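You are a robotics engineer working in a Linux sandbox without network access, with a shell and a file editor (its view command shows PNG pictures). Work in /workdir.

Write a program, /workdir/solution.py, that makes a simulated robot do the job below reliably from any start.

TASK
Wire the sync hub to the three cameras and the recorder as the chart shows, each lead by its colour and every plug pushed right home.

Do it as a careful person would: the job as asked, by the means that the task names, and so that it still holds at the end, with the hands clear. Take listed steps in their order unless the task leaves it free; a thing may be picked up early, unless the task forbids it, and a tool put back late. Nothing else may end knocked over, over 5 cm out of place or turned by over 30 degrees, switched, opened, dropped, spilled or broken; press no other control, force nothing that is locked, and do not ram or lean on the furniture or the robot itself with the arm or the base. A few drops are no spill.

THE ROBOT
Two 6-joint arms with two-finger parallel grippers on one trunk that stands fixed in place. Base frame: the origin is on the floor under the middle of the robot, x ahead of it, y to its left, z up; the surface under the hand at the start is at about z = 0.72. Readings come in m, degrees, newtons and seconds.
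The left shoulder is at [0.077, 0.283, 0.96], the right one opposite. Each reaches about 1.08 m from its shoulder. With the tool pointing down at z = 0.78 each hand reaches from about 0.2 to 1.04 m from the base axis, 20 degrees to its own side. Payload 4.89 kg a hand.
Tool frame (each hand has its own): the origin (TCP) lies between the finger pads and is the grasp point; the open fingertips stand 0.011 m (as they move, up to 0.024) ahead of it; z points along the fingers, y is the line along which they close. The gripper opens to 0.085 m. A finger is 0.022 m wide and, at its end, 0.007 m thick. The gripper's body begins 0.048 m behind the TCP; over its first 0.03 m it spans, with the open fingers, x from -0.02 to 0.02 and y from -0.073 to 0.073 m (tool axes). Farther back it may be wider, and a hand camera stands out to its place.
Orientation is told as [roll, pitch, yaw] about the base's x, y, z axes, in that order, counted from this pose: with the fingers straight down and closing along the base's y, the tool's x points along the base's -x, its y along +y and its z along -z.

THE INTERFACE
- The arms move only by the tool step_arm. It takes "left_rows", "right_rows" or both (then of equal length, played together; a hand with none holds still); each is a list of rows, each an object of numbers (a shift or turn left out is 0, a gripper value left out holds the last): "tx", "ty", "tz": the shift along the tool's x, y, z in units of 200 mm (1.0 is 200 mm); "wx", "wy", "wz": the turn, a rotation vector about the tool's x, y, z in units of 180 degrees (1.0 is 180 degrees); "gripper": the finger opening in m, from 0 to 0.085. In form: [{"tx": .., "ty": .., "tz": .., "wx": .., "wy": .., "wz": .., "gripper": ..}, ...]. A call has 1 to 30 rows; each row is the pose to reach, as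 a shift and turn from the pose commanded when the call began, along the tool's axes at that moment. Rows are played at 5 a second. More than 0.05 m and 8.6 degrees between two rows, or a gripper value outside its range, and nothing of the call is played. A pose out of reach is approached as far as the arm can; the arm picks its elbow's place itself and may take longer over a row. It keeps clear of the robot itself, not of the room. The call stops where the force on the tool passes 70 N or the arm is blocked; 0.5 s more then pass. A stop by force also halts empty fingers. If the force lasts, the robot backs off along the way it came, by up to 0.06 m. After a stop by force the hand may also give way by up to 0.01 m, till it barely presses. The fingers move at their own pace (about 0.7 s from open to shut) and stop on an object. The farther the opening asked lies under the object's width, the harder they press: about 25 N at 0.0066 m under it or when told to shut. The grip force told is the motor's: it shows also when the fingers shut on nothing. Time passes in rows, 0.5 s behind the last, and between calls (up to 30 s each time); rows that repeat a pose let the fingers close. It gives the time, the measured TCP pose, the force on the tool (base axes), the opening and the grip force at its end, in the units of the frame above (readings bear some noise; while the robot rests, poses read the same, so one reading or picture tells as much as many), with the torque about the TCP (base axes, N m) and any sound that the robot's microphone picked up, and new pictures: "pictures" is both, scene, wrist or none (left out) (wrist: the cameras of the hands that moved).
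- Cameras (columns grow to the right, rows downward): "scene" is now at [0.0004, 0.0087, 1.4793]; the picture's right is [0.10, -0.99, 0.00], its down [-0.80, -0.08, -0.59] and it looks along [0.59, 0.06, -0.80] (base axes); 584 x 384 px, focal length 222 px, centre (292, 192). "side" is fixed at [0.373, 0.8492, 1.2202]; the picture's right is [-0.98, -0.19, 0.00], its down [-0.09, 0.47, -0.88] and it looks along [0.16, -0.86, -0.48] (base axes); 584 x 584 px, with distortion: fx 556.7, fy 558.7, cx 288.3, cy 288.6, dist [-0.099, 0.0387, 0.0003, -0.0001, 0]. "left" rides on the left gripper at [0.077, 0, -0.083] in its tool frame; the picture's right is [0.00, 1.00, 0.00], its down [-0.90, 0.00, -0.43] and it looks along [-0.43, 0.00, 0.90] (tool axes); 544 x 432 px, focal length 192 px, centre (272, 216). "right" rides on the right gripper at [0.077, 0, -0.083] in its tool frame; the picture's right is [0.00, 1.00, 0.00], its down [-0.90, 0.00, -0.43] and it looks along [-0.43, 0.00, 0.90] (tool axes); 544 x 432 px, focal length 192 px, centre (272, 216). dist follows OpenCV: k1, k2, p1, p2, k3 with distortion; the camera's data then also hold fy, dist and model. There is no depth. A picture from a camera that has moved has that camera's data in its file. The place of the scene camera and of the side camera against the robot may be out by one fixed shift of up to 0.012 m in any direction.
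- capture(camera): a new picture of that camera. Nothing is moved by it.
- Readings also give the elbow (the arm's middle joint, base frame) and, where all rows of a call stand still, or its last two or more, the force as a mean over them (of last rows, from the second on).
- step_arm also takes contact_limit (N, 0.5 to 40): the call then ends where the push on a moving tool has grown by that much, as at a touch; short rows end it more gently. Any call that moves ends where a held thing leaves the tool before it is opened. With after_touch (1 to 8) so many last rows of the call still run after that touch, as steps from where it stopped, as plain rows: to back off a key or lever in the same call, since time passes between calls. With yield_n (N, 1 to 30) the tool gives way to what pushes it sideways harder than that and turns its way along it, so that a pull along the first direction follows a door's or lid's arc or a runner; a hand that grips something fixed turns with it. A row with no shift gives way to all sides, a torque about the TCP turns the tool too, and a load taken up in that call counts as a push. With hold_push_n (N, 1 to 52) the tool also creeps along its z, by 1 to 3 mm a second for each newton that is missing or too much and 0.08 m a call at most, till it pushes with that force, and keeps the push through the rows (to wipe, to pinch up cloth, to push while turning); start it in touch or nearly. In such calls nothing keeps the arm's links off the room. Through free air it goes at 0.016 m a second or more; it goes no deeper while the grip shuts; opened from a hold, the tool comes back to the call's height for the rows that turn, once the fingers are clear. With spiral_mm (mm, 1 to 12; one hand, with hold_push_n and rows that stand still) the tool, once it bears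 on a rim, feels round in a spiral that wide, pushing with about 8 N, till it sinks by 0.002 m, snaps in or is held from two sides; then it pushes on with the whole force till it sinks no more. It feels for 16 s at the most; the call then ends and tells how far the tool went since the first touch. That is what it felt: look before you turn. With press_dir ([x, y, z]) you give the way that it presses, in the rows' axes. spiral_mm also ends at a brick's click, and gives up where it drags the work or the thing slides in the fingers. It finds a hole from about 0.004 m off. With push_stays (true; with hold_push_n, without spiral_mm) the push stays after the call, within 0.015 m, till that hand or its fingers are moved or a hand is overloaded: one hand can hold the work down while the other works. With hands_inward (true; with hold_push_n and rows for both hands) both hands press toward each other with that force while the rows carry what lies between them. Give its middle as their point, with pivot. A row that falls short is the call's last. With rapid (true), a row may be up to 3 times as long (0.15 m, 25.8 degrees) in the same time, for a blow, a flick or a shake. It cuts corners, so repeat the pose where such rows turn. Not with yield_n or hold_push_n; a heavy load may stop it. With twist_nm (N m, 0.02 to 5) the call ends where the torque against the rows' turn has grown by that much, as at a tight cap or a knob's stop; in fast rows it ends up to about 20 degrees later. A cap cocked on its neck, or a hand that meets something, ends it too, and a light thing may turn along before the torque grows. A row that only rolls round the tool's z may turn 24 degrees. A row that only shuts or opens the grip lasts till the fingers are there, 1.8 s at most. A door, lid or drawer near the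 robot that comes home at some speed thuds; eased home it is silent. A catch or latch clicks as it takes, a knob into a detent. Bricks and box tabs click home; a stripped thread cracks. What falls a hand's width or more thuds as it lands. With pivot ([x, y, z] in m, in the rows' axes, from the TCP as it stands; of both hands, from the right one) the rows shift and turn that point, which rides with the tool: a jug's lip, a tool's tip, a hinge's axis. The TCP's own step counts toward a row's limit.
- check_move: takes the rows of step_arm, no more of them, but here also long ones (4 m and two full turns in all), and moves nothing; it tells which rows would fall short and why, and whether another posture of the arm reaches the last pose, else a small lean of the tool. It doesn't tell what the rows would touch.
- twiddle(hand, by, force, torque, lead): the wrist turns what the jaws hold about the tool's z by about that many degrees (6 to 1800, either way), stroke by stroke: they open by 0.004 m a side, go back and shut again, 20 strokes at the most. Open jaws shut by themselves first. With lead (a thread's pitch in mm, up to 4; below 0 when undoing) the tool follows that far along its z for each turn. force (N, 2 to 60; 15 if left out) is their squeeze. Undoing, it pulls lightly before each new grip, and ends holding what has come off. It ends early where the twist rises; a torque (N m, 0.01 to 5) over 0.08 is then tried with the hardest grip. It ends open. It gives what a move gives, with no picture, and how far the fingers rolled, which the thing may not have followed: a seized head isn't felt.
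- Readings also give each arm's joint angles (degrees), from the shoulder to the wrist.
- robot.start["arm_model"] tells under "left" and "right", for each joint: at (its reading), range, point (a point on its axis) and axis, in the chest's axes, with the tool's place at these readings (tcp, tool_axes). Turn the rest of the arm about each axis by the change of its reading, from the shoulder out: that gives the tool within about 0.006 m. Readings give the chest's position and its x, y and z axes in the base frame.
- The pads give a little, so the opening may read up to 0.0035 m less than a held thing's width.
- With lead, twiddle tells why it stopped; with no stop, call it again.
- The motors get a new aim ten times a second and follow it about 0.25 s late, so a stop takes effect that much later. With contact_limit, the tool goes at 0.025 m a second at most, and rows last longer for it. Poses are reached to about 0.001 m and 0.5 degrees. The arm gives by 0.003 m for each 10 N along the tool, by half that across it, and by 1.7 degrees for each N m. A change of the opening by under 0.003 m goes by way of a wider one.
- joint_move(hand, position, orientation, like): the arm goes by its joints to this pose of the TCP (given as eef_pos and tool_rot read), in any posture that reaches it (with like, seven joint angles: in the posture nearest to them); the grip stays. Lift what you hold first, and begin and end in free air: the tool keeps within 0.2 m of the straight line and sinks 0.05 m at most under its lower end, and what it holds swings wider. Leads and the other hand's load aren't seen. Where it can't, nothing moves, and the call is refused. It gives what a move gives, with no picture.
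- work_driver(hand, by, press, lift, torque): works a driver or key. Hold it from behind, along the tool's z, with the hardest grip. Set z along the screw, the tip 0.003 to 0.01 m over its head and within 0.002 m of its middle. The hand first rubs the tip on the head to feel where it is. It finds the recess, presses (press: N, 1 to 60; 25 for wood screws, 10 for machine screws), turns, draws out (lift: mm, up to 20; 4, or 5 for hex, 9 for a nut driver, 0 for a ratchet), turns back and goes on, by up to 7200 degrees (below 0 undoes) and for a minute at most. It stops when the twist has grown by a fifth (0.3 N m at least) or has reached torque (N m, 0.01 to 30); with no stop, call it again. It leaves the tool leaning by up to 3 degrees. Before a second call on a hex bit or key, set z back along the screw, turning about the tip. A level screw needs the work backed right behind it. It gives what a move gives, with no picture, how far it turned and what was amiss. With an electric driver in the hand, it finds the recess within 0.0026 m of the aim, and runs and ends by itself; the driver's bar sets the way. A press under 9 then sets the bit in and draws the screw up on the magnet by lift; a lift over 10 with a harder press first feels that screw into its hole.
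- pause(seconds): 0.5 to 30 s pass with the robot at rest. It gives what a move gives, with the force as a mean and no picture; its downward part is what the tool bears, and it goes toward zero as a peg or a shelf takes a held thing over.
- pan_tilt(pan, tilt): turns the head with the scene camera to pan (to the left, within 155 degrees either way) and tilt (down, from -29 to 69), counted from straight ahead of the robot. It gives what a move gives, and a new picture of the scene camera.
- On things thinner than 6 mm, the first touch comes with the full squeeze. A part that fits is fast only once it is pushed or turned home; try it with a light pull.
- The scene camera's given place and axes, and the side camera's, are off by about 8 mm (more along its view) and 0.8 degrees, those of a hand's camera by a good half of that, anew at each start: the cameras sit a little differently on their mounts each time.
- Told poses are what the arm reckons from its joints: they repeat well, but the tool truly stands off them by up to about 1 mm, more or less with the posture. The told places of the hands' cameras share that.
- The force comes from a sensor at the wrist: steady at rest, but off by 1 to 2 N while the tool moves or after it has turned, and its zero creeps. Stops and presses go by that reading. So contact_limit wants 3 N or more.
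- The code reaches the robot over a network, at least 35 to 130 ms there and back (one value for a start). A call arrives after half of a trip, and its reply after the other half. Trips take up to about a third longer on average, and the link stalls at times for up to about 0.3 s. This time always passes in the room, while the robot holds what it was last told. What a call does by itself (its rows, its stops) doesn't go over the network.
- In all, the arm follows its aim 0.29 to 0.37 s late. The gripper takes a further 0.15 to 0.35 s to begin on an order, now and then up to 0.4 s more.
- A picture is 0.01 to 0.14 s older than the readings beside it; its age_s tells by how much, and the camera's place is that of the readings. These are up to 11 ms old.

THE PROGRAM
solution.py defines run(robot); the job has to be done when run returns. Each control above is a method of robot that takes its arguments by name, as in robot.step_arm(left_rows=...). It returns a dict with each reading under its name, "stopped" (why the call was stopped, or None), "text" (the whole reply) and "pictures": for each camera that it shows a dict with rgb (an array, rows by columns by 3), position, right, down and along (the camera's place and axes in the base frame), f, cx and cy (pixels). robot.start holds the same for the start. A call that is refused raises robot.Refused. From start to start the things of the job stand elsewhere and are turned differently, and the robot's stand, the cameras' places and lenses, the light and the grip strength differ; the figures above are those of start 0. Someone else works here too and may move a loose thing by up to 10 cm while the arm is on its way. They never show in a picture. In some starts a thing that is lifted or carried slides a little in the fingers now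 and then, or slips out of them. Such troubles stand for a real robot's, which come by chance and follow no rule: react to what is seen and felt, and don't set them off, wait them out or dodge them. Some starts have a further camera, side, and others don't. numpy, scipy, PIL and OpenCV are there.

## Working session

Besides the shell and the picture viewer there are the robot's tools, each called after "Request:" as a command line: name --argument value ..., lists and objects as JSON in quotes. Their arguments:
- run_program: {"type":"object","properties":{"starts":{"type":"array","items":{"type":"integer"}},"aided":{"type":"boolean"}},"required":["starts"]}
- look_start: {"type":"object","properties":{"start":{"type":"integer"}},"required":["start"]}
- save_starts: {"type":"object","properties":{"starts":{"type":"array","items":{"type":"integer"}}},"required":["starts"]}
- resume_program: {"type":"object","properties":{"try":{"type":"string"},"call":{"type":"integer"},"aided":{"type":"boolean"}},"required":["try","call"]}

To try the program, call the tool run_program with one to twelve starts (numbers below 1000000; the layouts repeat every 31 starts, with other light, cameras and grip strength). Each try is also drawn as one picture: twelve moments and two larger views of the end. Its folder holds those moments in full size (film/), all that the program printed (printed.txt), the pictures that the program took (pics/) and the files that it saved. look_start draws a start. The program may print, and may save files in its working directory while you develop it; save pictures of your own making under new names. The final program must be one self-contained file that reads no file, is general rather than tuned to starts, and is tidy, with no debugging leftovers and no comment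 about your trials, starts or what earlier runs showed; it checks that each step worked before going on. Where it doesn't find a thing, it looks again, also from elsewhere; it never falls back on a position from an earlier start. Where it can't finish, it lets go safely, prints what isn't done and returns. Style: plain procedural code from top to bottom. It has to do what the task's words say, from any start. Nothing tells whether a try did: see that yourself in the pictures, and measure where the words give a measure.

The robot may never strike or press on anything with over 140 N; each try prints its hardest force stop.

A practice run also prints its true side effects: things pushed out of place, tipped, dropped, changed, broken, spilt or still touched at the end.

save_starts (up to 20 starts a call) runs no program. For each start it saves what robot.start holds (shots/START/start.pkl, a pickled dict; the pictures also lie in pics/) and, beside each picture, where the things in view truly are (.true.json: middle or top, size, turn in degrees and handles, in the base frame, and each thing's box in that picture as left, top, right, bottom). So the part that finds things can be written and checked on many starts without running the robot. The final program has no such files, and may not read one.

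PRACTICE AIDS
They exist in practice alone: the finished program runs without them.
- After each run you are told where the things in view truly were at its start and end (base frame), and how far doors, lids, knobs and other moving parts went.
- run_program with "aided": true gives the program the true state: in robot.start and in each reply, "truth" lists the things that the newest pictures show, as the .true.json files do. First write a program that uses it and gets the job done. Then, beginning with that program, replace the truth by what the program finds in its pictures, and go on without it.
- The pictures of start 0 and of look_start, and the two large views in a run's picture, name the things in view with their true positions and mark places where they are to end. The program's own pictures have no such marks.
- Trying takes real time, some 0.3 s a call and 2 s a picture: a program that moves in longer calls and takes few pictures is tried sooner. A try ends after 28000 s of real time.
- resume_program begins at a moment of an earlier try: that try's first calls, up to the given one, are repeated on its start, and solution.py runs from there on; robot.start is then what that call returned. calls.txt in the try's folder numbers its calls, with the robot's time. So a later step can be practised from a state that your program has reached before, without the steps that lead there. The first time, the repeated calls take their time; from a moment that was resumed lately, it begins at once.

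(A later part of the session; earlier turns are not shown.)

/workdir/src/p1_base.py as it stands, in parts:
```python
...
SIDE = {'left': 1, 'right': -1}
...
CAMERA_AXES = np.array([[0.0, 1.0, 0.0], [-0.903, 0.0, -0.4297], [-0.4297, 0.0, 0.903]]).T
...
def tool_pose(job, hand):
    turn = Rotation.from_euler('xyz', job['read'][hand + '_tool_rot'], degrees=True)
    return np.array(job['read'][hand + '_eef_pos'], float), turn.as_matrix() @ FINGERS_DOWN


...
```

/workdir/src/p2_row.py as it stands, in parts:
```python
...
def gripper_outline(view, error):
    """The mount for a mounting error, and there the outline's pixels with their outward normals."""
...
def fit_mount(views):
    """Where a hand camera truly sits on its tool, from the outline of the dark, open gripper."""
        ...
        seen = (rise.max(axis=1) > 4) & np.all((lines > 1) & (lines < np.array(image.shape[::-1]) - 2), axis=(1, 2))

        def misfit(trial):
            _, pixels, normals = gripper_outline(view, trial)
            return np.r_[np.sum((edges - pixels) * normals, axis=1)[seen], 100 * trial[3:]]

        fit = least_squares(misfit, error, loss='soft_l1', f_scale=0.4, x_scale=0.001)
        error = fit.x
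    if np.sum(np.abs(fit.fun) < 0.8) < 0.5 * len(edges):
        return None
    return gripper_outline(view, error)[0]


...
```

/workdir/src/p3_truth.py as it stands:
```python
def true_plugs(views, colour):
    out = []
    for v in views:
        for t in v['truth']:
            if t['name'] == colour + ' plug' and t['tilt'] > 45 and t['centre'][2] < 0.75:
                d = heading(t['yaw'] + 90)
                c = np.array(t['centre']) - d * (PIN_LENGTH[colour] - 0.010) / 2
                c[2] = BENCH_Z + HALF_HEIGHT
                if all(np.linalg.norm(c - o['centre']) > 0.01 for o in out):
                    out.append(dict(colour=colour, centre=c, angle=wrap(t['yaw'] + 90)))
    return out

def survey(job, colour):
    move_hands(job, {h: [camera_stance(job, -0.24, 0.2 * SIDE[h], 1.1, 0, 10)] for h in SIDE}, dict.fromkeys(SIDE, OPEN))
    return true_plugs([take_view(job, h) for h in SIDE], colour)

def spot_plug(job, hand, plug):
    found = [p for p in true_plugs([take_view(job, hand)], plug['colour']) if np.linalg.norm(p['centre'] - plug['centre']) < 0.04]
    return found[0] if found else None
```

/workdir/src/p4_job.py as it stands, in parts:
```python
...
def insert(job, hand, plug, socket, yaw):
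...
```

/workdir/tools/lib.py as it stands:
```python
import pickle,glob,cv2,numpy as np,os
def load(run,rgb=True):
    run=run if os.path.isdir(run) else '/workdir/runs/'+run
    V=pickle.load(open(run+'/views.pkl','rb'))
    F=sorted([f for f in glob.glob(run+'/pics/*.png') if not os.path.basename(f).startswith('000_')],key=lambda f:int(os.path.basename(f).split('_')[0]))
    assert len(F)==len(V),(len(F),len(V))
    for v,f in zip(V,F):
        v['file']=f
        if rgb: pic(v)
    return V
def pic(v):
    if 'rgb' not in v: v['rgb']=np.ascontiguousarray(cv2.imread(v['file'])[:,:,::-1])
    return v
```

View /workdir/v/a.png

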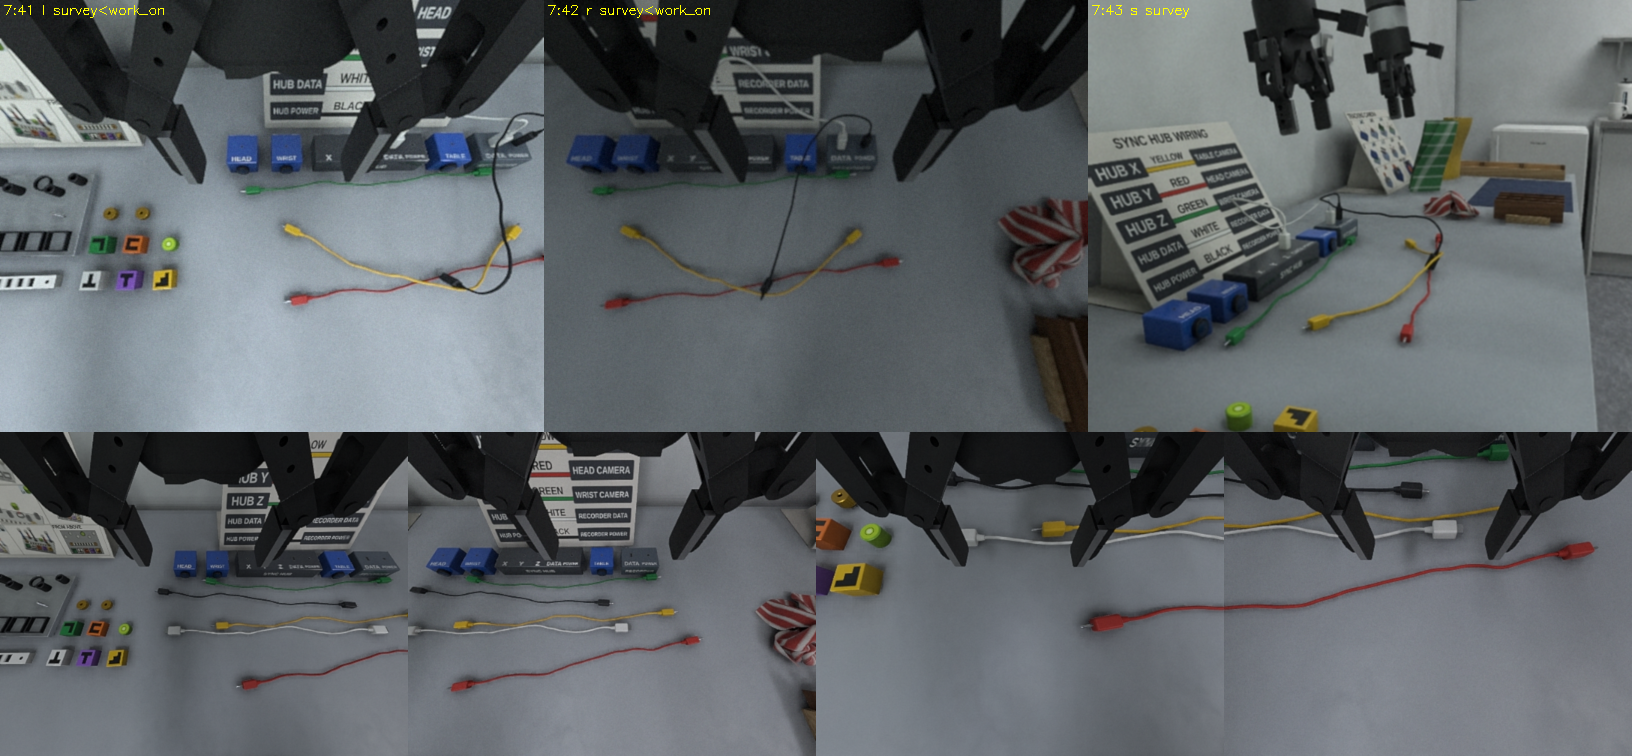

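```bash
cd /workdir && cat > /tmp/m.py <<'E'
import sys,time;sys.path.insert(0,'/workdir/tools')
from lib import *
exec(''.join(open(f'/workdir/src/{f}.py').read() for f in ('p1_base','p2_row','p3_plugs')))
np.set_printoptions(precision=0,suppress=True,linewidth=170)
for s in range(31):
    st=pickle.load(open(f'/workdir/shots/{s}/start.pkl','rb'));o=[]
    for h in SIDE:
        p=st['pictures'][h];t,R=tool_pose({'read':st},h)
        q=1000*R.T@(p['position']-t);w=Rotation.from_matrix(CAMERA_AXES.T@R.T@np.c_[p['right'],p['down'],p['along']]).as_rotvec(degrees=True)
        o+=[q,w,round(p['f']),np.shape(p['rgb'])[:2] if np.shape(p['rgb'])[0]!=432 else '',p.get('dist','')]
    p=st['pictures']['scene']
    print(s,*o,round(p['f']),p.get('dist',''))
for run in sorted(glob.glob('/workdir/runs/008*')):
    try: V=load(run,False)
    except: continue
    for v in V:
        if v['tag']=='hanging':
            h=min(SIDE,key=lambda h:v['read'][h+'_grip_width']);p,R=tool_pose(v,h);p=p+R@[-.007,0,.023]
            print(run[-7:],v['call'],h,round(v['read'][h+'_tool_rot'][2]),[(t['name'][:3],1000*(t['centre']-p),t['foot_top_z'][0],t['tilt']) for t in v['truth'] if 'plug' in t['name'] and t['centre'][0]<v['row']['origin'][0]-0.1 and 0.73<t['centre'][2]<1.0])
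E
python3 /tmp/m.py
```

```text
0 [ 77.  -0. -83.] [ 0. -0. -0.] 192   [ 78.   0. -82.] [ 0.  0. -0.] 192   222 
1 [ 76.  -0. -83.] [ 0.  0. -0.] 192   [ 76.  -1. -82.] [-0.  0. -0.] 192   249 
2 [ 77.   1. -83.] [-0.  0.  0.] 192   [ 77.   1. -83.] [-0.  0.  0.] 192   271 
3 [ 77.  -1. -82.] [-0. -0. -0.] 192   [ 77.  -1. -82.] [ 0. -0. -0.] 192   299 
4 [ 78.   0. -83.] [0. 0. 0.] 192   [ 77.   1. -83.] [0. 0. 0.] 192   297 
5 [ 77.   1. -83.] [-0. -0. -0.] 192   [ 77.   1. -83.] [ 0. -0. -0.] 192   268 
6 [ 78.   1. -82.] [-0.  0.  0.] 192   [ 77.   1. -82.] [0. 0. 0.] 192   250 
7 [ 78.  -0. -83.] [-0. -0. -0.] 192   [ 78.   1. -83.] [-0.  0. -0.] 192   221 
8 [ 77.  -1. -83.] [-0.  0.  0.] 192   [ 77.  -1. -82.] [ 0.  0. -0.] 192   239 
9 [ 77.  -0. -83.] [ 0.  0. -0.] 192   [ 78.  -0. -82.] [0. 0. 0.] 192   240 
10 [ 77.   0. -83.] [-0.  0. -0.] 192   [ 77.   1. -83.] [-0.  0. -0.] 192   286 
11 [ 76.  -1. -82.] [-0. -0.  0.] 192   [ 76.  -1. -82.] [-0. -0.  0.] 192   269 
12 [ 76.  -0. -82.] [-0. -0.  0.] 192   [ 76.  -1. -82.] [ 0. -0.  0.] 192   243 
13 [ 78.   1. -82.] [-0.  0. -0.] 192   [ 77.   1. -82.] [-0.  0. -0.] 192   283 
14 [ 76.  -0. -82.] [ 0.  0. -0.] 192   [ 76.  -1. -83.] [ 0.  0. -0.] 192   269 
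15 [ 78.  -0. -82.] [ 0. -0.  0.] 192   [ 77.   0. -82.] [ 0. -0.  0.] 192   233 
16 [ 76.  -1. -83.] [0. 0. 0.] 192   [ 76.  -1. -82.] [-0.  0.  0.] 192   268 
17 [ 76.   0. -83.] [ 0.  0. -0.] 192   [ 76.  -1. -83.] [0. 0. 0.] 192   220 
18 [ 76.  -1. -82.] [ 0. -0.  0.] 192   [ 76.  -1. -82.] [ 0. -0.  0.] 192   258 
19 [ 77.  -1. -82.] [-0.  0. -0.] 192   [ 78.  -0. -82.] [-0. -0. -0.] 192   218 
20 [ 78.  -1. -82.] [-0. -0.  0.] 192   [ 78.  -0. -82.] [-0. -0.  0.] 192   249 
21 [ 76.  -0. -83.] [ 0.  0. -0.] 192   [ 76.  -1. -82.] [-0.  0. -0.] 192   286 
22 [ 77.   1. -82.] [-0.  0.  0.] 192   [ 76.   1. -82.] [-0.  0. -0.] 192   255 
23 [ 76.   1. -82.] [ 0.  0. -0.] 192   [ 76.  -0. -82.] [-0.  0. -0.] 192   280 
24 [ 77.   1. -82.] [-0.  0.  0.] 192   [ 77.   1. -82.] [-0.  0.  0.] 192   276 
25 [ 76.  -0. -82.] [-0.  0.  0.] 192   [ 76.  -1. -83.] [-0.  0.  0.] 192   290 
26 [ 76.   0. -83.] [-0.  0. -0.] 192   [ 75.   0. -81.] [-0. -0.  0.] 192   257 
27 [ 77.   1. -82.] [-0. -0.  0.] 192   [ 76.   1. -82.] [-0. -0. -0.] 192   223 
28 [ 77.  -1. -82.] [-0.  0. -0.] 192   [ 78.  -1. -82.] [-0. -0. -0.] 192   221 
29 [ 76.  -0. -82.] [-0.  0. -0.] 192   [ 76.  -1. -82.] [-0.  0. -0.] 192   249 
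30 [ 76.  -0. -83.] [-0. -0.  0.] 192   [ 73.  -1. -75.] [-0.  0.  0.] 192   224 
_start0 31 right 90 [('whi', array([ 101.,   -9., -386.]), 0.719, 21)]
_start0 78 right 90 [('bla', array([ -13.,    8., -387.]), 0.718, 16)]
_start0 184 right 90 [('yel', array([  80.,   27., -383.]), 0.717, 19)]
_start0 236 left -90 [('red', array([ -15.,  -37., -385.]), 0.718, 16)]
start16 31 right 90 [('whi', array([ 108.,   -3., -382.]), 0.722, 24)]
start16 112 right 90 [('bla', array([  61.,   74., -387.]), 0.718, 13)]
start16 158 right -90 [('gre', array([  39.,  -51., -384.]), 0.717, 19)]
start16 228 right 90 [('yel', array([  75.,   43., -387.]), 0.715, 31)]
start16 274 right -90 [('red', array([ -22.,  -21., -385.]), 0.717, 18)]
start18 30 right 90 [('whi', array([  14.,   -9., -384.]), 0.719, 5)]
start18 77 right 90 [('bla', array([  16.,   61., -387.]), 0.717, 21)]
start18 135 left -90 [('gre', array([  95.,  -45., -383.]), 0.717, 16)]
start18 193 right 90 [('yel', array([  63.,   67., -384.]), 0.718, 15)]
start18 243 left -90 [('red', array([ -57.,  -31., -384.]), 0.717, 16)]
start21 30 right 90 []
start21 52 right 90 [('whi', array([  95.,   43., -382.]), 0.722, 13)]
start21 104 right 90 [('bla', array([  71.,   52., -382.]), 0.722, 13)]
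start21 162 left -90 [('gre', array([  53.,  -31., -383.]), 0.718, 14)]
start21 215 right 90 [('yel', array([  49.,   88., -383.]), 0.718, 15)]
start21 261 left -90 [('red', array([ -29.,  -34., -383.]), 0.717, 18)]
_start7 31 right 90 [('whi', array([ 104.,    6., -385.]), 0.718, 20)]
_start7 78 right 90 [('bla', array([ 126.,   41., -385.]), 0.718, 24)]
_start7 118 right -90 [('bla', array([ 138., -140., -400.]), 0.719, 93), ('gre', array([ 100.,  -43., -381.]), 0.721, 17)]
_start7 165 right 90 [('yel', array([  87.,  -24., -386.]), 0.715, 30)]
_start7 211 right -90 [('red', array([ -48.,  -45., -383.]), 0.717, 15)]
```

```bash
cd /workdir && grep -A1 -B3 'thud' runs/008_start21/log.txt | head -6 | cut -c1-250; cat > /tmp/m.py <<'E'
import sys,time;sys.path.insert(0,'/workdir/tools')
from lib import *
src=''.join(open(f'/workdir/src/{f}.py').read() for f in ('p1_base','p2_row','p3_plugs'))
exec(src.replace("    if np.sum(np.abs(fit.fun) < 0.8)","    print(error[:3]*1000,np.degrees(error[3:]),seen.sum(),np.sum(np.abs(fit.fun) < 0.8),len(edges)); DBG[:]=[gripper_outline(view,error)[1],seen]\n    if np.sum(np.abs(fit.fun) < 0.8)"))
np.set_printoptions(precision=1,suppress=True,linewidth=170);DBG=[];ims=[]
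for fs in (('005_left','008_left'),('006_right','009_right')):
    vs=[pic(dict(file=f'/workdir/runs/008_start28/pics/{f}.png',f=192,centre=np.array([271.5,215.5]))) for f in fs]
    print(fit_mount(vs) is None)
    im=cv2.resize(np.max([v['rgb'] for v in vs],axis=0)[:,:,::-1].copy(),None,fx=3,fy=3)
    for p,s in zip(*DBG): cv2.circle(im,tuple(np.round(p*3+1).astype(int).tolist()),2,(0,255,0) if s else (0,0,255),-1)
    ims.append(im[600:])
cv2.imwrite('v/a.png',np.vstack(ims))
E
python3 /tmp/m.py
```

```text
  #25 t30 set_grip<grasp r [568.8, -181.6, 746.2] [-0.1, 55.2, 84.5] F[-0.1, 0.2, -0.5] w19.2  
  #26 view 14 right held<work_on
  in hand: pin 1.4 y -0.6 top 0.5 175.0 90
  #27 t33 lay_out<work_on r [516.4, -152.3, 968.5] [-0.1, 24.5, 84.9] F[-0.9, -0.8, -2.0] w0.0 HEARD thud STOP row 11 (right hand): the held thing left the tool; the commanded pose is now th
  #28 view 15 side peek<lay_out
[-0. -0.  0.] [ 0. -0.  0.] 112 29 112
True
[ 2.3 -3.7  8.8] [ 0.  -0.3  0.1] 109 109 112
False
```

View /workdir/v/a.png

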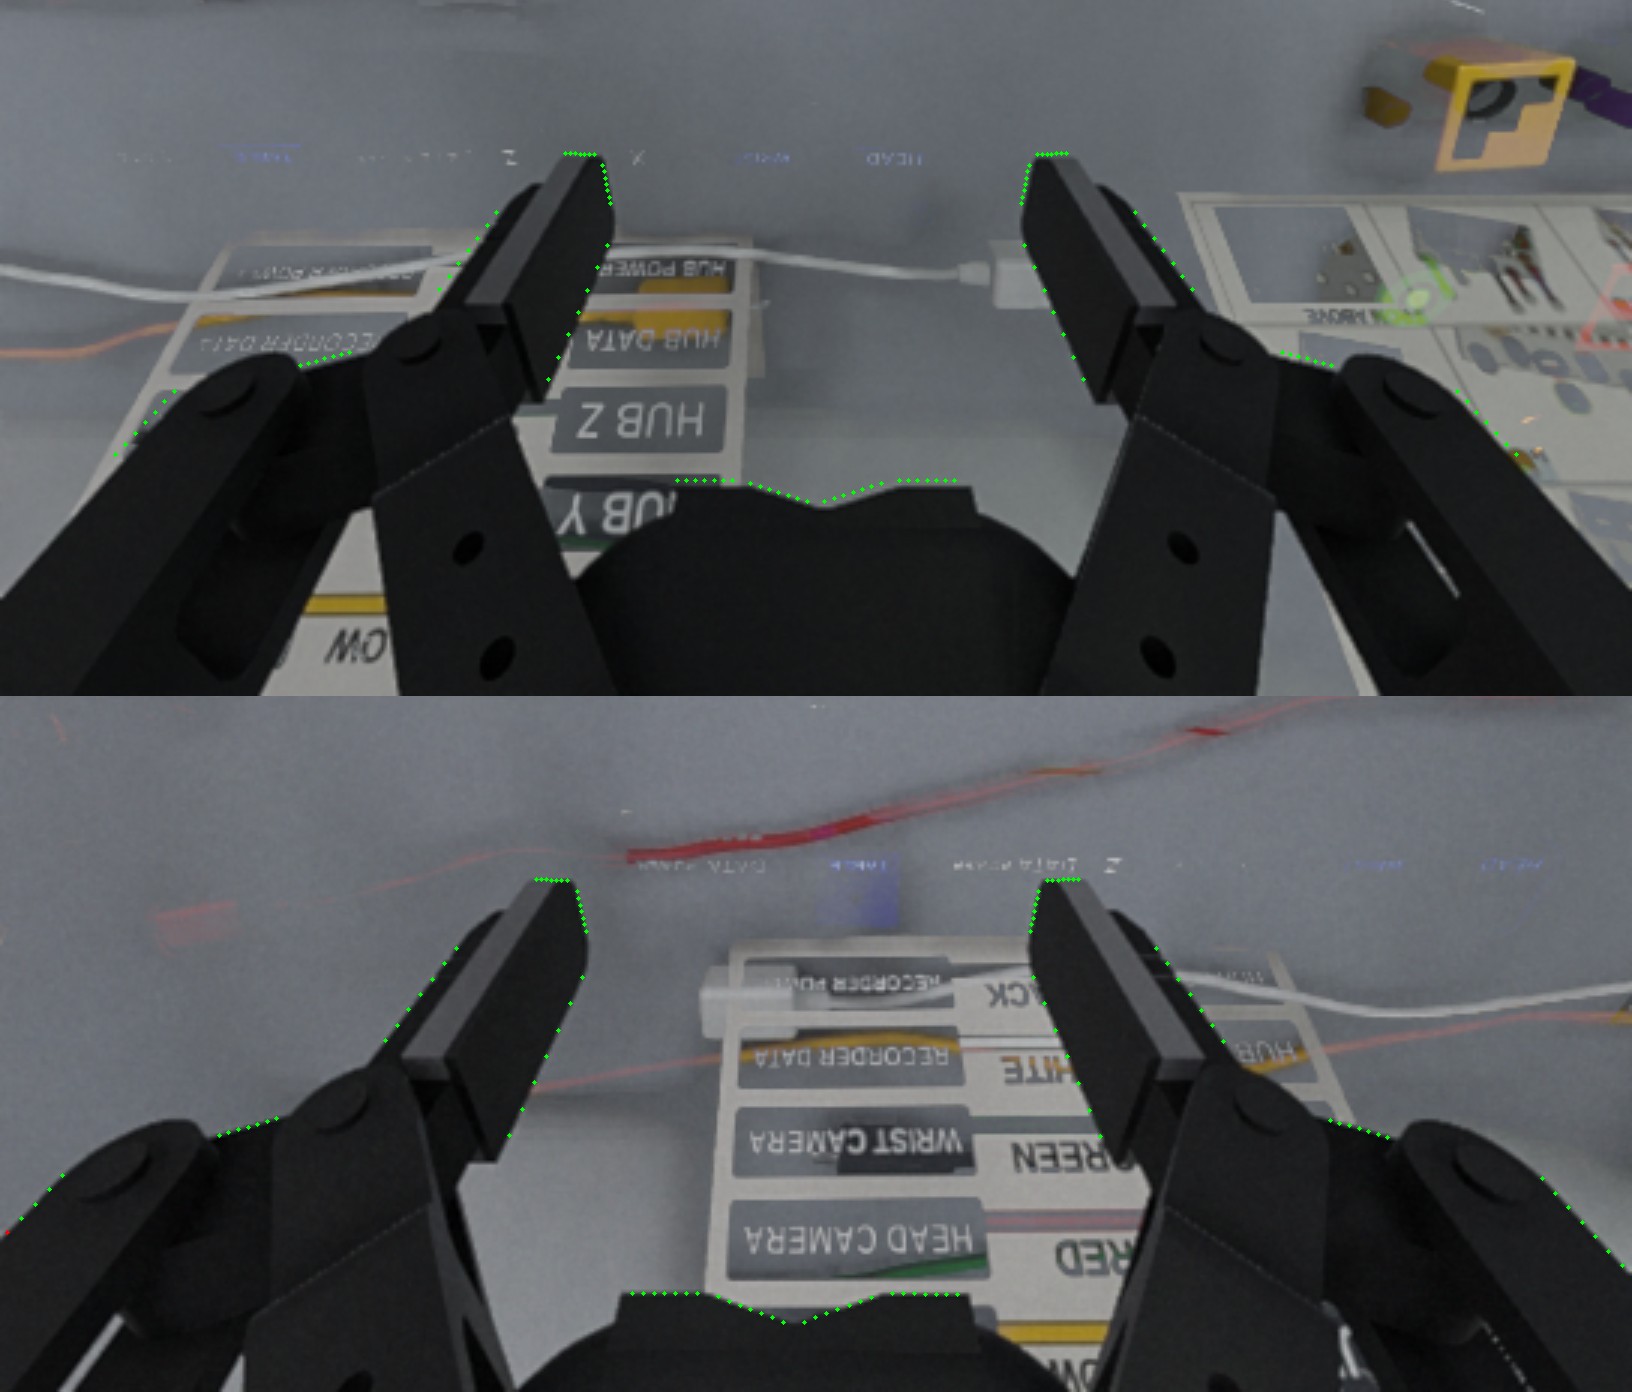

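```bash
cd /workdir && cat build.sh && ls src tools runs
```

```text
#!/bin/bash
cd /workdir
case $1 in
truth) cat src/p1_base.py src/p2_row.py src/p3_truth.py src/p4_job.py $2 src/dev.py > solution.py;;
dev) cat src/p1_base.py src/p2_row.py src/p3_plugs.py src/p4_job.py $2 src/dev.py > solution.py;;
final) cat src/p1_base.py src/p2_row.py src/p3_plugs.py src/p4_job.py | grep -v '#dev$' > solution.py;;
esac
python3 -m py_compile solution.py && wc -l solution.py
runs:
003_start0
004_start0
005_start0
005_start31
005_start62
005_start93
006_start0
006_start1
006_start14
006_start16
006_start17
006_start18
006_start20
006_start27
006_start3
006_start30
006_start5
006_start7
007_start12
007_start16
007_start21
007_start5
008_start0
008_start16
008_start18
008_start21
008_start28
008_start7
009_start7

src:
dev.py
e1.py
e2.py
e3.py
e4.py
e_common.py
exp_base.py
p1_base.py
p2_row.py
p3_plugs.py
p3_truth.py
p4_job.py
proto.py
x.py

tools:
ba0.py
ba1.py
ba2.py
ba3.py
ba4.py
brief.py
conv6.py
layouts.py
lib.py
mont.py
seat.py
sheet.py
show.py
t_close.py
t_edge.py
t_row.py
t_survey.py
up.py
```

```bash
cd /workdir && cat src/p1_base.py src/p2_row.py
```

```text
"""Wires the sync hub to the three cameras and the recorder.

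The leads lie flat and the sockets face up. Each plug is therefore gripped with the
hand leaning far over its lead, stood upright by pitching the hand the other way,
and pushed into its socket until it snaps.
"""
import itertools

import cv2
import numpy as np
from scipy import ndimage
from scipy.optimize import least_squares
from scipy.spatial.transform import Rotation

# The wiring chart: each lead's left and right socket.
CHART = {
    'white': ('hub data', 'recorder data'),
    'black': ('hub power', 'recorder power'),
    'green': ('wrist camera', 'hub Z'),
    'yellow': ('hub X', 'table camera'),
    'red': ('head camera', 'hub Y'),
}

# The row of devices: each socket's kind and its place to the left of the hub's middle (m).
SOCKETS = {
    'head camera': ('jack', 0.260), 'wrist camera': ('jack', 0.170),
    'hub X': ('jack', 0.086), 'hub Y': ('jack', 0.043), 'hub Z': ('jack', 0.0),
    'hub data': ('slot', -0.043), 'hub power': ('barrel', -0.086),
    'table camera': ('jack', -0.167),
    'recorder data': ('slot', -0.247), 'recorder power': ('barrel', -0.293),
}
BENCH_Z = 0.72
TOP_Z = BENCH_Z + 0.042

# The plugs (m).
HALF_LENGTH = 0.015
HALF_HEIGHT = 0.0075
WIDTH = {'white': 0.019, 'black': 0.015, 'green': 0.015, 'yellow': 0.015, 'red': 0.015}
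PIN_LENGTH = {'white': 0.009, 'black': 0.010, 'green': 0.014, 'yellow': 0.014, 'red': 0.014}

# The robot.
SIDE = {'left': 1, 'right': -1}
OTHER = {'left': 'right', 'right': 'left'}
FINGERS_DOWN = np.diag([-1.0, 1.0, -1.0])
OPEN = 0.085
TIP = 0.0243
FINGER_HALF_WIDTH = 0.011
CAMERA_PLACE = np.array([0.077, 0.0, -0.0825])
CAMERA_AXES = np.array([[0.0, 1.0, 0.0], [-0.903, 0.0, -0.4297], [-0.4297, 0.0, 0.903]]).T
UP = np.array([0.0, 0.0, 1.0])


# ---------------------------------------------------------------- moving
# A stance is [x, y, z, yaw, pitch] of a tool, in m and degrees.

def tool_axes(yaw, pitch):
    return Rotation.from_euler('ZY', [yaw, pitch], degrees=True).as_matrix() @ FINGERS_DOWN


def stance(point, yaw, pitch, tool_point=(0.0, 0.0, 0.0)):
    """The stance that puts a point of the tool at a point of the room."""
    return np.r_[point - tool_axes(yaw, pitch) @ tool_point, yaw, pitch]


def shifted(base, shift):
    return base + np.r_[shift, 0.0, 0.0]


def wrap(angle):
    return (angle + 180.0) % 360.0 - 180.0


def heading(angle):
    return np.array([np.cos(np.radians(angle)), np.sin(np.radians(angle)), 0.0])


def bearing(vector):
    return np.degrees(np.arctan2(vector[1], vector[0]))


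def tool_pose(job, hand):
    turn = Rotation.from_euler('xyz', job['read'][hand + '_tool_rot'], degrees=True)
    return np.array(job['read'][hand + '_eef_pos'], float), turn.as_matrix() @ FINGERS_DOWN


def present_stance(job, hand):
    _, pitch, yaw = job['read'][hand + '_tool_rot']
    return np.r_[job['read'][hand + '_eef_pos'], yaw, pitch]


def reach_margin(hand, goal):
    """How far (m) the arm is from being stretched out or folded up; below 0 it can't get there."""
    along = tool_axes(*goal[3:])[:, 2]
    wrist = goal[:3] - 0.242 * along - [0.06, 0.42 * SIDE[hand], 0.96]
    radius = max(np.hypot(*wrist[:2]), 0.134)
    swing = bearing(wrist) + SIDE[hand] * np.degrees(np.arcsin(0.134 / radius))
    if abs(goal[3] - swing) > 155:
        return -1.0
    link = np.cross(heading(swing + 90), along)
    forearm_end = wrist + 0.1 * link / np.linalg.norm(link)
    span = np.hypot(forearm_end @ heading(swing), forearm_end[2])
    return min(0.805 - span, span - 0.18)


def path_through(start, goals, step):
    path = []
    for goal in goals:
        change = goal - start
        count = int(np.ceil(max(np.linalg.norm(change[:3]) / step, np.hypot(*change[3:]) / 7.5, 1)))
        path += [start + change * (i + 1) / count for i in range(count)]
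        start = goal
    return path


def make_row(shift, turn=(0.0, 0.0, 0.0)):
    values = np.r_[np.asarray(shift) / 0.2, np.asarray(turn) / 180.0]
    return dict(zip(('tx', 'ty', 'tz', 'wx', 'wy', 'wz'), values.tolist()))


def rows_along(job, hand, path, grip):
    """Rows that follow a path; they trail it a little where a step would be too long."""
    place, axes = tool_pose(job, hand)
    shift, turn = np.zeros(3), Rotation.identity()
    rows = []
    for goal in path:
        step = axes.T @ (goal[:3] - place) - shift
        shift = shift + step * min(1.0, 0.049 / (np.linalg.norm(step) + 1e-9))
        step = (turn.inv() * Rotation.from_matrix(axes.T @ tool_axes(*goal[3:]))).as_rotvec(degrees=True)
        turn = turn * Rotation.from_rotvec(step * min(1.0, 8.4 / (np.linalg.norm(step) + 1e-9)), degrees=True)
        rows.append(make_row(shift, turn.as_rotvec(degrees=True)))
        if grip is not None:
            rows[-1]['gripper'] = float(grip)
    return rows


def play(job, rows, **options):
    job['read'] = job['robot'].step_arm(**{hand + '_rows': r for hand, r in rows.items()}, **options)
    job['heard'] += ' ' + str(job['read'].get('heard') or '')
    return not job['read']['stopped']


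def move_hands(job, goals, grips, step=0.04, **options):
    """Takes each hand through its list of stances. False if the move was stopped."""
    paths = {hand: path_through(present_stance(job, hand), goals[hand], step) for hand in goals}
    count = max(map(len, paths.values()))
    for part in np.array_split(np.arange(count), int(np.ceil(count / 22))):
        rows = {hand: rows_along(job, hand, [path[min(i, len(path) - 1)] for i in part], grips.get(hand))
                for hand, path in paths.items()}
        if not play(job, rows, **options):
            return False
    return True


def move(job, hand, *goals, grip=None, **options):
    return move_hands(job, {hand: goals}, {hand: grip}, **options)


def set_grip(job, hand, opening):
    play(job, {hand: [{'gripper': float(opening)}]})
    return job['read'][hand + '_grip_width']


# ---------------------------------------------------------------- cameras

# Straight edges of the open gripper's outline, on its +y half (tool frame, mm).
GRIPPER_EDGES = np.array([
    [[9.8, 43.3, 10.2], [9.4, 49.3, 11.1]],
    [[-3.7, 42.8, 11.8], [6.0, 42.8, 11.8]],
    [[-11.0, 43.0, -21.7], [-11.0, 43.1, 7.4]],
    [[10.3, 8.7, -47.6], [10.3, 14.5, -47.6]],
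    [[10.3, 0.9, -49.5], [10.2, 6.8, -47.8]],
    [[12.7, 74.0, -39.5], [12.9, 73.0, -46.5]],
    [[7.1, 62.4, -30.4], [7.1, 67.5, -32.3]],
    [[7.9, 55.7, -4.1], [7.6, 56.1, -20.4]],
]) / 1000


def take_view(job, camera):
    """A picture with its camera's place; for a hand camera, by its calibrated mount."""
    picture = job['robot'].capture(camera=camera)['pictures'][camera]
    view = {'camera': camera, 'rgb': np.asarray(picture['rgb']), 'f': picture['f'],
            'centre': np.array([picture['cx'], picture['cy']]) - 0.5,
            'place': np.array(picture['position']),
            'axes': np.c_[picture['right'], picture['down'], picture['along']]}
    if camera in job['mounts']:
        place, axes = tool_pose(job, camera)
        mount = job['mounts'][camera]
        view.update(place=place + axes @ mount['place'], axes=axes @ mount['axes'], tool=(place, axes))
    return view


def project(view, points):
    local = (points - view['place']) @ view['axes']
    return local[..., :2] / np.maximum(local[..., 2:], 1e-3) * view['f'] + view['centre']


def point_at_height(view, pixel, z):
    ray = view['axes'] @ np.r_[(pixel - view['centre']) / view['f'], 1.0]
    return view['place'] + ray * (z - view['place'][2]) / ray[2]


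def sample(image, pixels):
    return ndimage.map_coordinates(image, [pixels[..., 1], pixels[..., 0]], order=1, mode='nearest')


def grey(view):
    return cv2.cvtColor(view['rgb'], cv2.COLOR_RGB2GRAY).astype(np.float32)


def gripper_outline(view, error):
    """The mount for a mounting error, and there the outline's pixels with their outward normals."""
    mount = dict(view, place=CAMERA_PLACE + CAMERA_AXES @ error[:3],
                 axes=CAMERA_AXES @ Rotation.from_rotvec(error[3:]).as_matrix())
    ends = project(mount, np.concatenate([GRIPPER_EDGES, GRIPPER_EDGES[:, ::-1] * [1, -1, 1]]))
    span = ends[:, 1] - ends[:, 0]
    pixels = ends[:, :1] + np.linspace(0, 1, 7)[:, None] * span[:, None]
    normals = span[:, ::-1] * [1, -1] / np.linalg.norm(span, axis=1, keepdims=True)
    return mount, pixels.reshape(-1, 2), np.repeat(normals, 7, axis=0)


def fit_mount(views):
    """Where a hand camera truly sits on its tool, from the outline of the dark, open gripper."""
    view = views[0]
    image = np.max([grey(v) for v in views], axis=0)
    image = np.minimum(image, np.percentile(image[:len(image) // 2], 20))
    soft = cv2.GaussianBlur(np.log(image + 10), (0, 0), 2.0)

    def contrast(shift):
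        _, pixels, normals = gripper_outline(view, np.r_[shift, 0, 0, 0])
        return np.sum(sample(soft, pixels + 3 * normals) - sample(soft, pixels - 3 * normals))

    across = np.arange(-0.016, 0.017, 0.002)
    error = np.r_[max(itertools.product(across, across, np.arange(-0.024, 0.025, 0.003)), key=contrast), 0, 0, 0]
    sharp = cv2.GaussianBlur(image, (0, 0), 0.7)
    for reach in (6, 3, 2):
        _, pixels, normals = gripper_outline(view, error)
        steps = np.arange(-reach, reach + 0.1, 0.25)
        lines = pixels[:, None] + steps[:, None] * normals[:, None]
        rise = sample(sharp, lines + 0.5 * normals[:, None]) - sample(sharp, lines - 0.5 * normals[:, None])
        peak = np.maximum(rise - 0.7 * rise.max(axis=1, keepdims=True), 1e-9)
        edges = pixels + normals * (peak @ steps / peak.sum(axis=1))[:, None]
        seen = (rise.max(axis=1) > 4) & np.all((lines > 1) & (lines < np.array(image.shape[::-1]) - 2), axis=(1, 2))

        def misfit(trial):
            _, pixels, normals = gripper_outline(view, trial)
            return np.r_[np.sum((edges - pixels) * normals, axis=1)[seen], 100 * trial[3:]]

        fit = least_squares(misfit, error, loss='soft_l1', f_scale=0.4, x_scale=0.001)
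        error = fit.x
    if np.sum(np.abs(fit.fun) < 0.8) < 0.5 * len(edges):
        return None
    return gripper_outline(view, error)[0]


# ---------------------------------------------------------------- the row of devices
# Row coordinates: behind the line of sockets, left of the hub's middle, height over the floor.

def from_row(row, back, left, z):
    back, left, z = (a[..., None] for a in np.broadcast_arrays(back, left, z))
    return row['origin'] + back * heading(row['yaw']) + left * heading(row['yaw'] + 90) + z * UP


def to_row(row, points):
    return (points - row['origin']) @ np.c_[heading(row['yaw']), heading(row['yaw'] + 90), UP]


def row_through(points, lefts):
    """The row that has the given points at the given places along it, and their misfits."""
    along = (lefts - lefts.mean()) @ (points - points.mean(axis=0))
    yaw = wrap(bearing(along) - 90)
    origins = (points - np.outer(lefts, heading(yaw + 90))) * [1, 1, 0]
    return {'origin': origins.mean(axis=0), 'yaw': yaw}, np.linalg.norm(origins - origins.mean(axis=0), axis=1)


def rough_row(view):
    """The row of devices, from its three blue cameras."""
    red, green, blue = cv2.split(cv2.GaussianBlur(view['rgb'], (0, 0), 0.8).astype(np.float32) + 4)
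    lefts = np.array([left for name, (_, left) in SOCKETS.items() if 'camera' in name])
    best, least = None, 0.02
    for ratio in (1.3, 1.45, 1.6):
        mask = (blue > ratio * green) & (blue > ratio ** 2 * red) & (blue > 35)
        mask = cv2.morphologyEx(mask.astype(np.uint8), cv2.MORPH_CLOSE, np.ones((3, 1)))
        _, _, stats, middles = cv2.connectedComponentsWithStats(mask)
        points = []
        for area, middle in zip(stats[1:, cv2.CC_STAT_AREA], middles[1:]):
            point = point_at_height(view, middle, TOP_Z - 0.007)
            if 0.035 < np.sqrt(area) * np.linalg.norm(point - view['place']) / view['f'] < 0.1:
                points.append(point)
        for three in itertools.permutations(points, 3):
            row, misfits = row_through(np.array(three), lefts)
            if abs(row['yaw']) < 35 and misfits.max() < least:
                best, least = row, misfits.max()
    return best


def socket_template(kind, cell):
    """A socket from above: a light rim round a dark hole."""
    x, y = np.meshgrid(*(np.arange(-n, n + 1) * cell * 1000 for n in
                         {'jack': (13, 13), 'barrel': (15, 15), 'slot': (21, 15)}[kind]), indexing='ij')
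    outside = {'jack': np.hypot(x, y) - 2.7, 'barrel': np.hypot(x, y) - 3.7,
               'slot': np.maximum(abs(x) - 7, abs(y) - 3.25)}[kind]
    return (np.exp(-outside ** 2 / 0.5) - 0.5 / (1 + np.exp(4 * outside))).astype(np.float32)


def exact_row(row, views):
    """The row of devices, from the sockets in close views."""
    cell = 0.0005
    backs, lefts = np.arange(-0.05, 0.05, cell), np.arange(-0.36, 0.33, cell)
    grid = from_row(row, backs[:, None], lefts, TOP_Z)
    matches = {kind: np.zeros(grid.shape[:2], np.float32) for kind, _ in SOCKETS.values()}
    for view in views:
        pixels = project(view, grid).astype(np.float32)
        image = cv2.remap(grey(view), pixels, None, cv2.INTER_CUBIC)
        usable = np.all(abs(pixels - view['centre']) < view['centre'] - 15, axis=2)
        usable &= np.linalg.norm(grid - view['place'], axis=2) < 0.22
        for kind in matches:
            template = socket_template(kind, cell)
            match = np.pad(cv2.matchTemplate(image, template, cv2.TM_CCOEFF_NORMED),
                           [(n // 2, n // 2) for n in template.shape])
            matches[kind] += usable * np.maximum(match, 0) ** 4
    spread = {kind: cv2.GaussianBlur(np.minimum(m, 0.2), (0, 0), 2) for kind, m in matches.items()}
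    trials = []
    for slant in np.radians(np.arange(-3, 3.1, 0.25)):
        offsets = [np.round(np.array([-slant * left, left]) / cell).astype(int) for _, left in SOCKETS.values()]
        votes = sum(np.roll(spread[kind], -offset, (0, 1)) for (kind, _), offset in zip(SOCKETS.values(), offsets))
        votes *= abs(lefts) < 0.05
        trials.append((votes.max(), np.unravel_index(votes.argmax(), votes.shape) + np.array(offsets)))
    found = []
    for (kind, left), (i, j) in zip(SOCKETS.values(), max(trials, key=lambda trial: trial[0])[1]):
        window = np.s_[max(i - 5, 0):max(i + 6, 0), j - 5:j + 6]
        match = matches[kind][window]
        if match.size and match.max() > 0.04:
            weights = np.maximum(match - 0.3 * match.max(), 0)
            found.append((np.tensordot(weights, grid[window], 2) / weights.sum(), left))
    if len(found) < 7:
        return None
    row, misfits = row_through(*map(np.array, zip(*found)))
    return row if np.median(misfits) < 0.0012 else None
```

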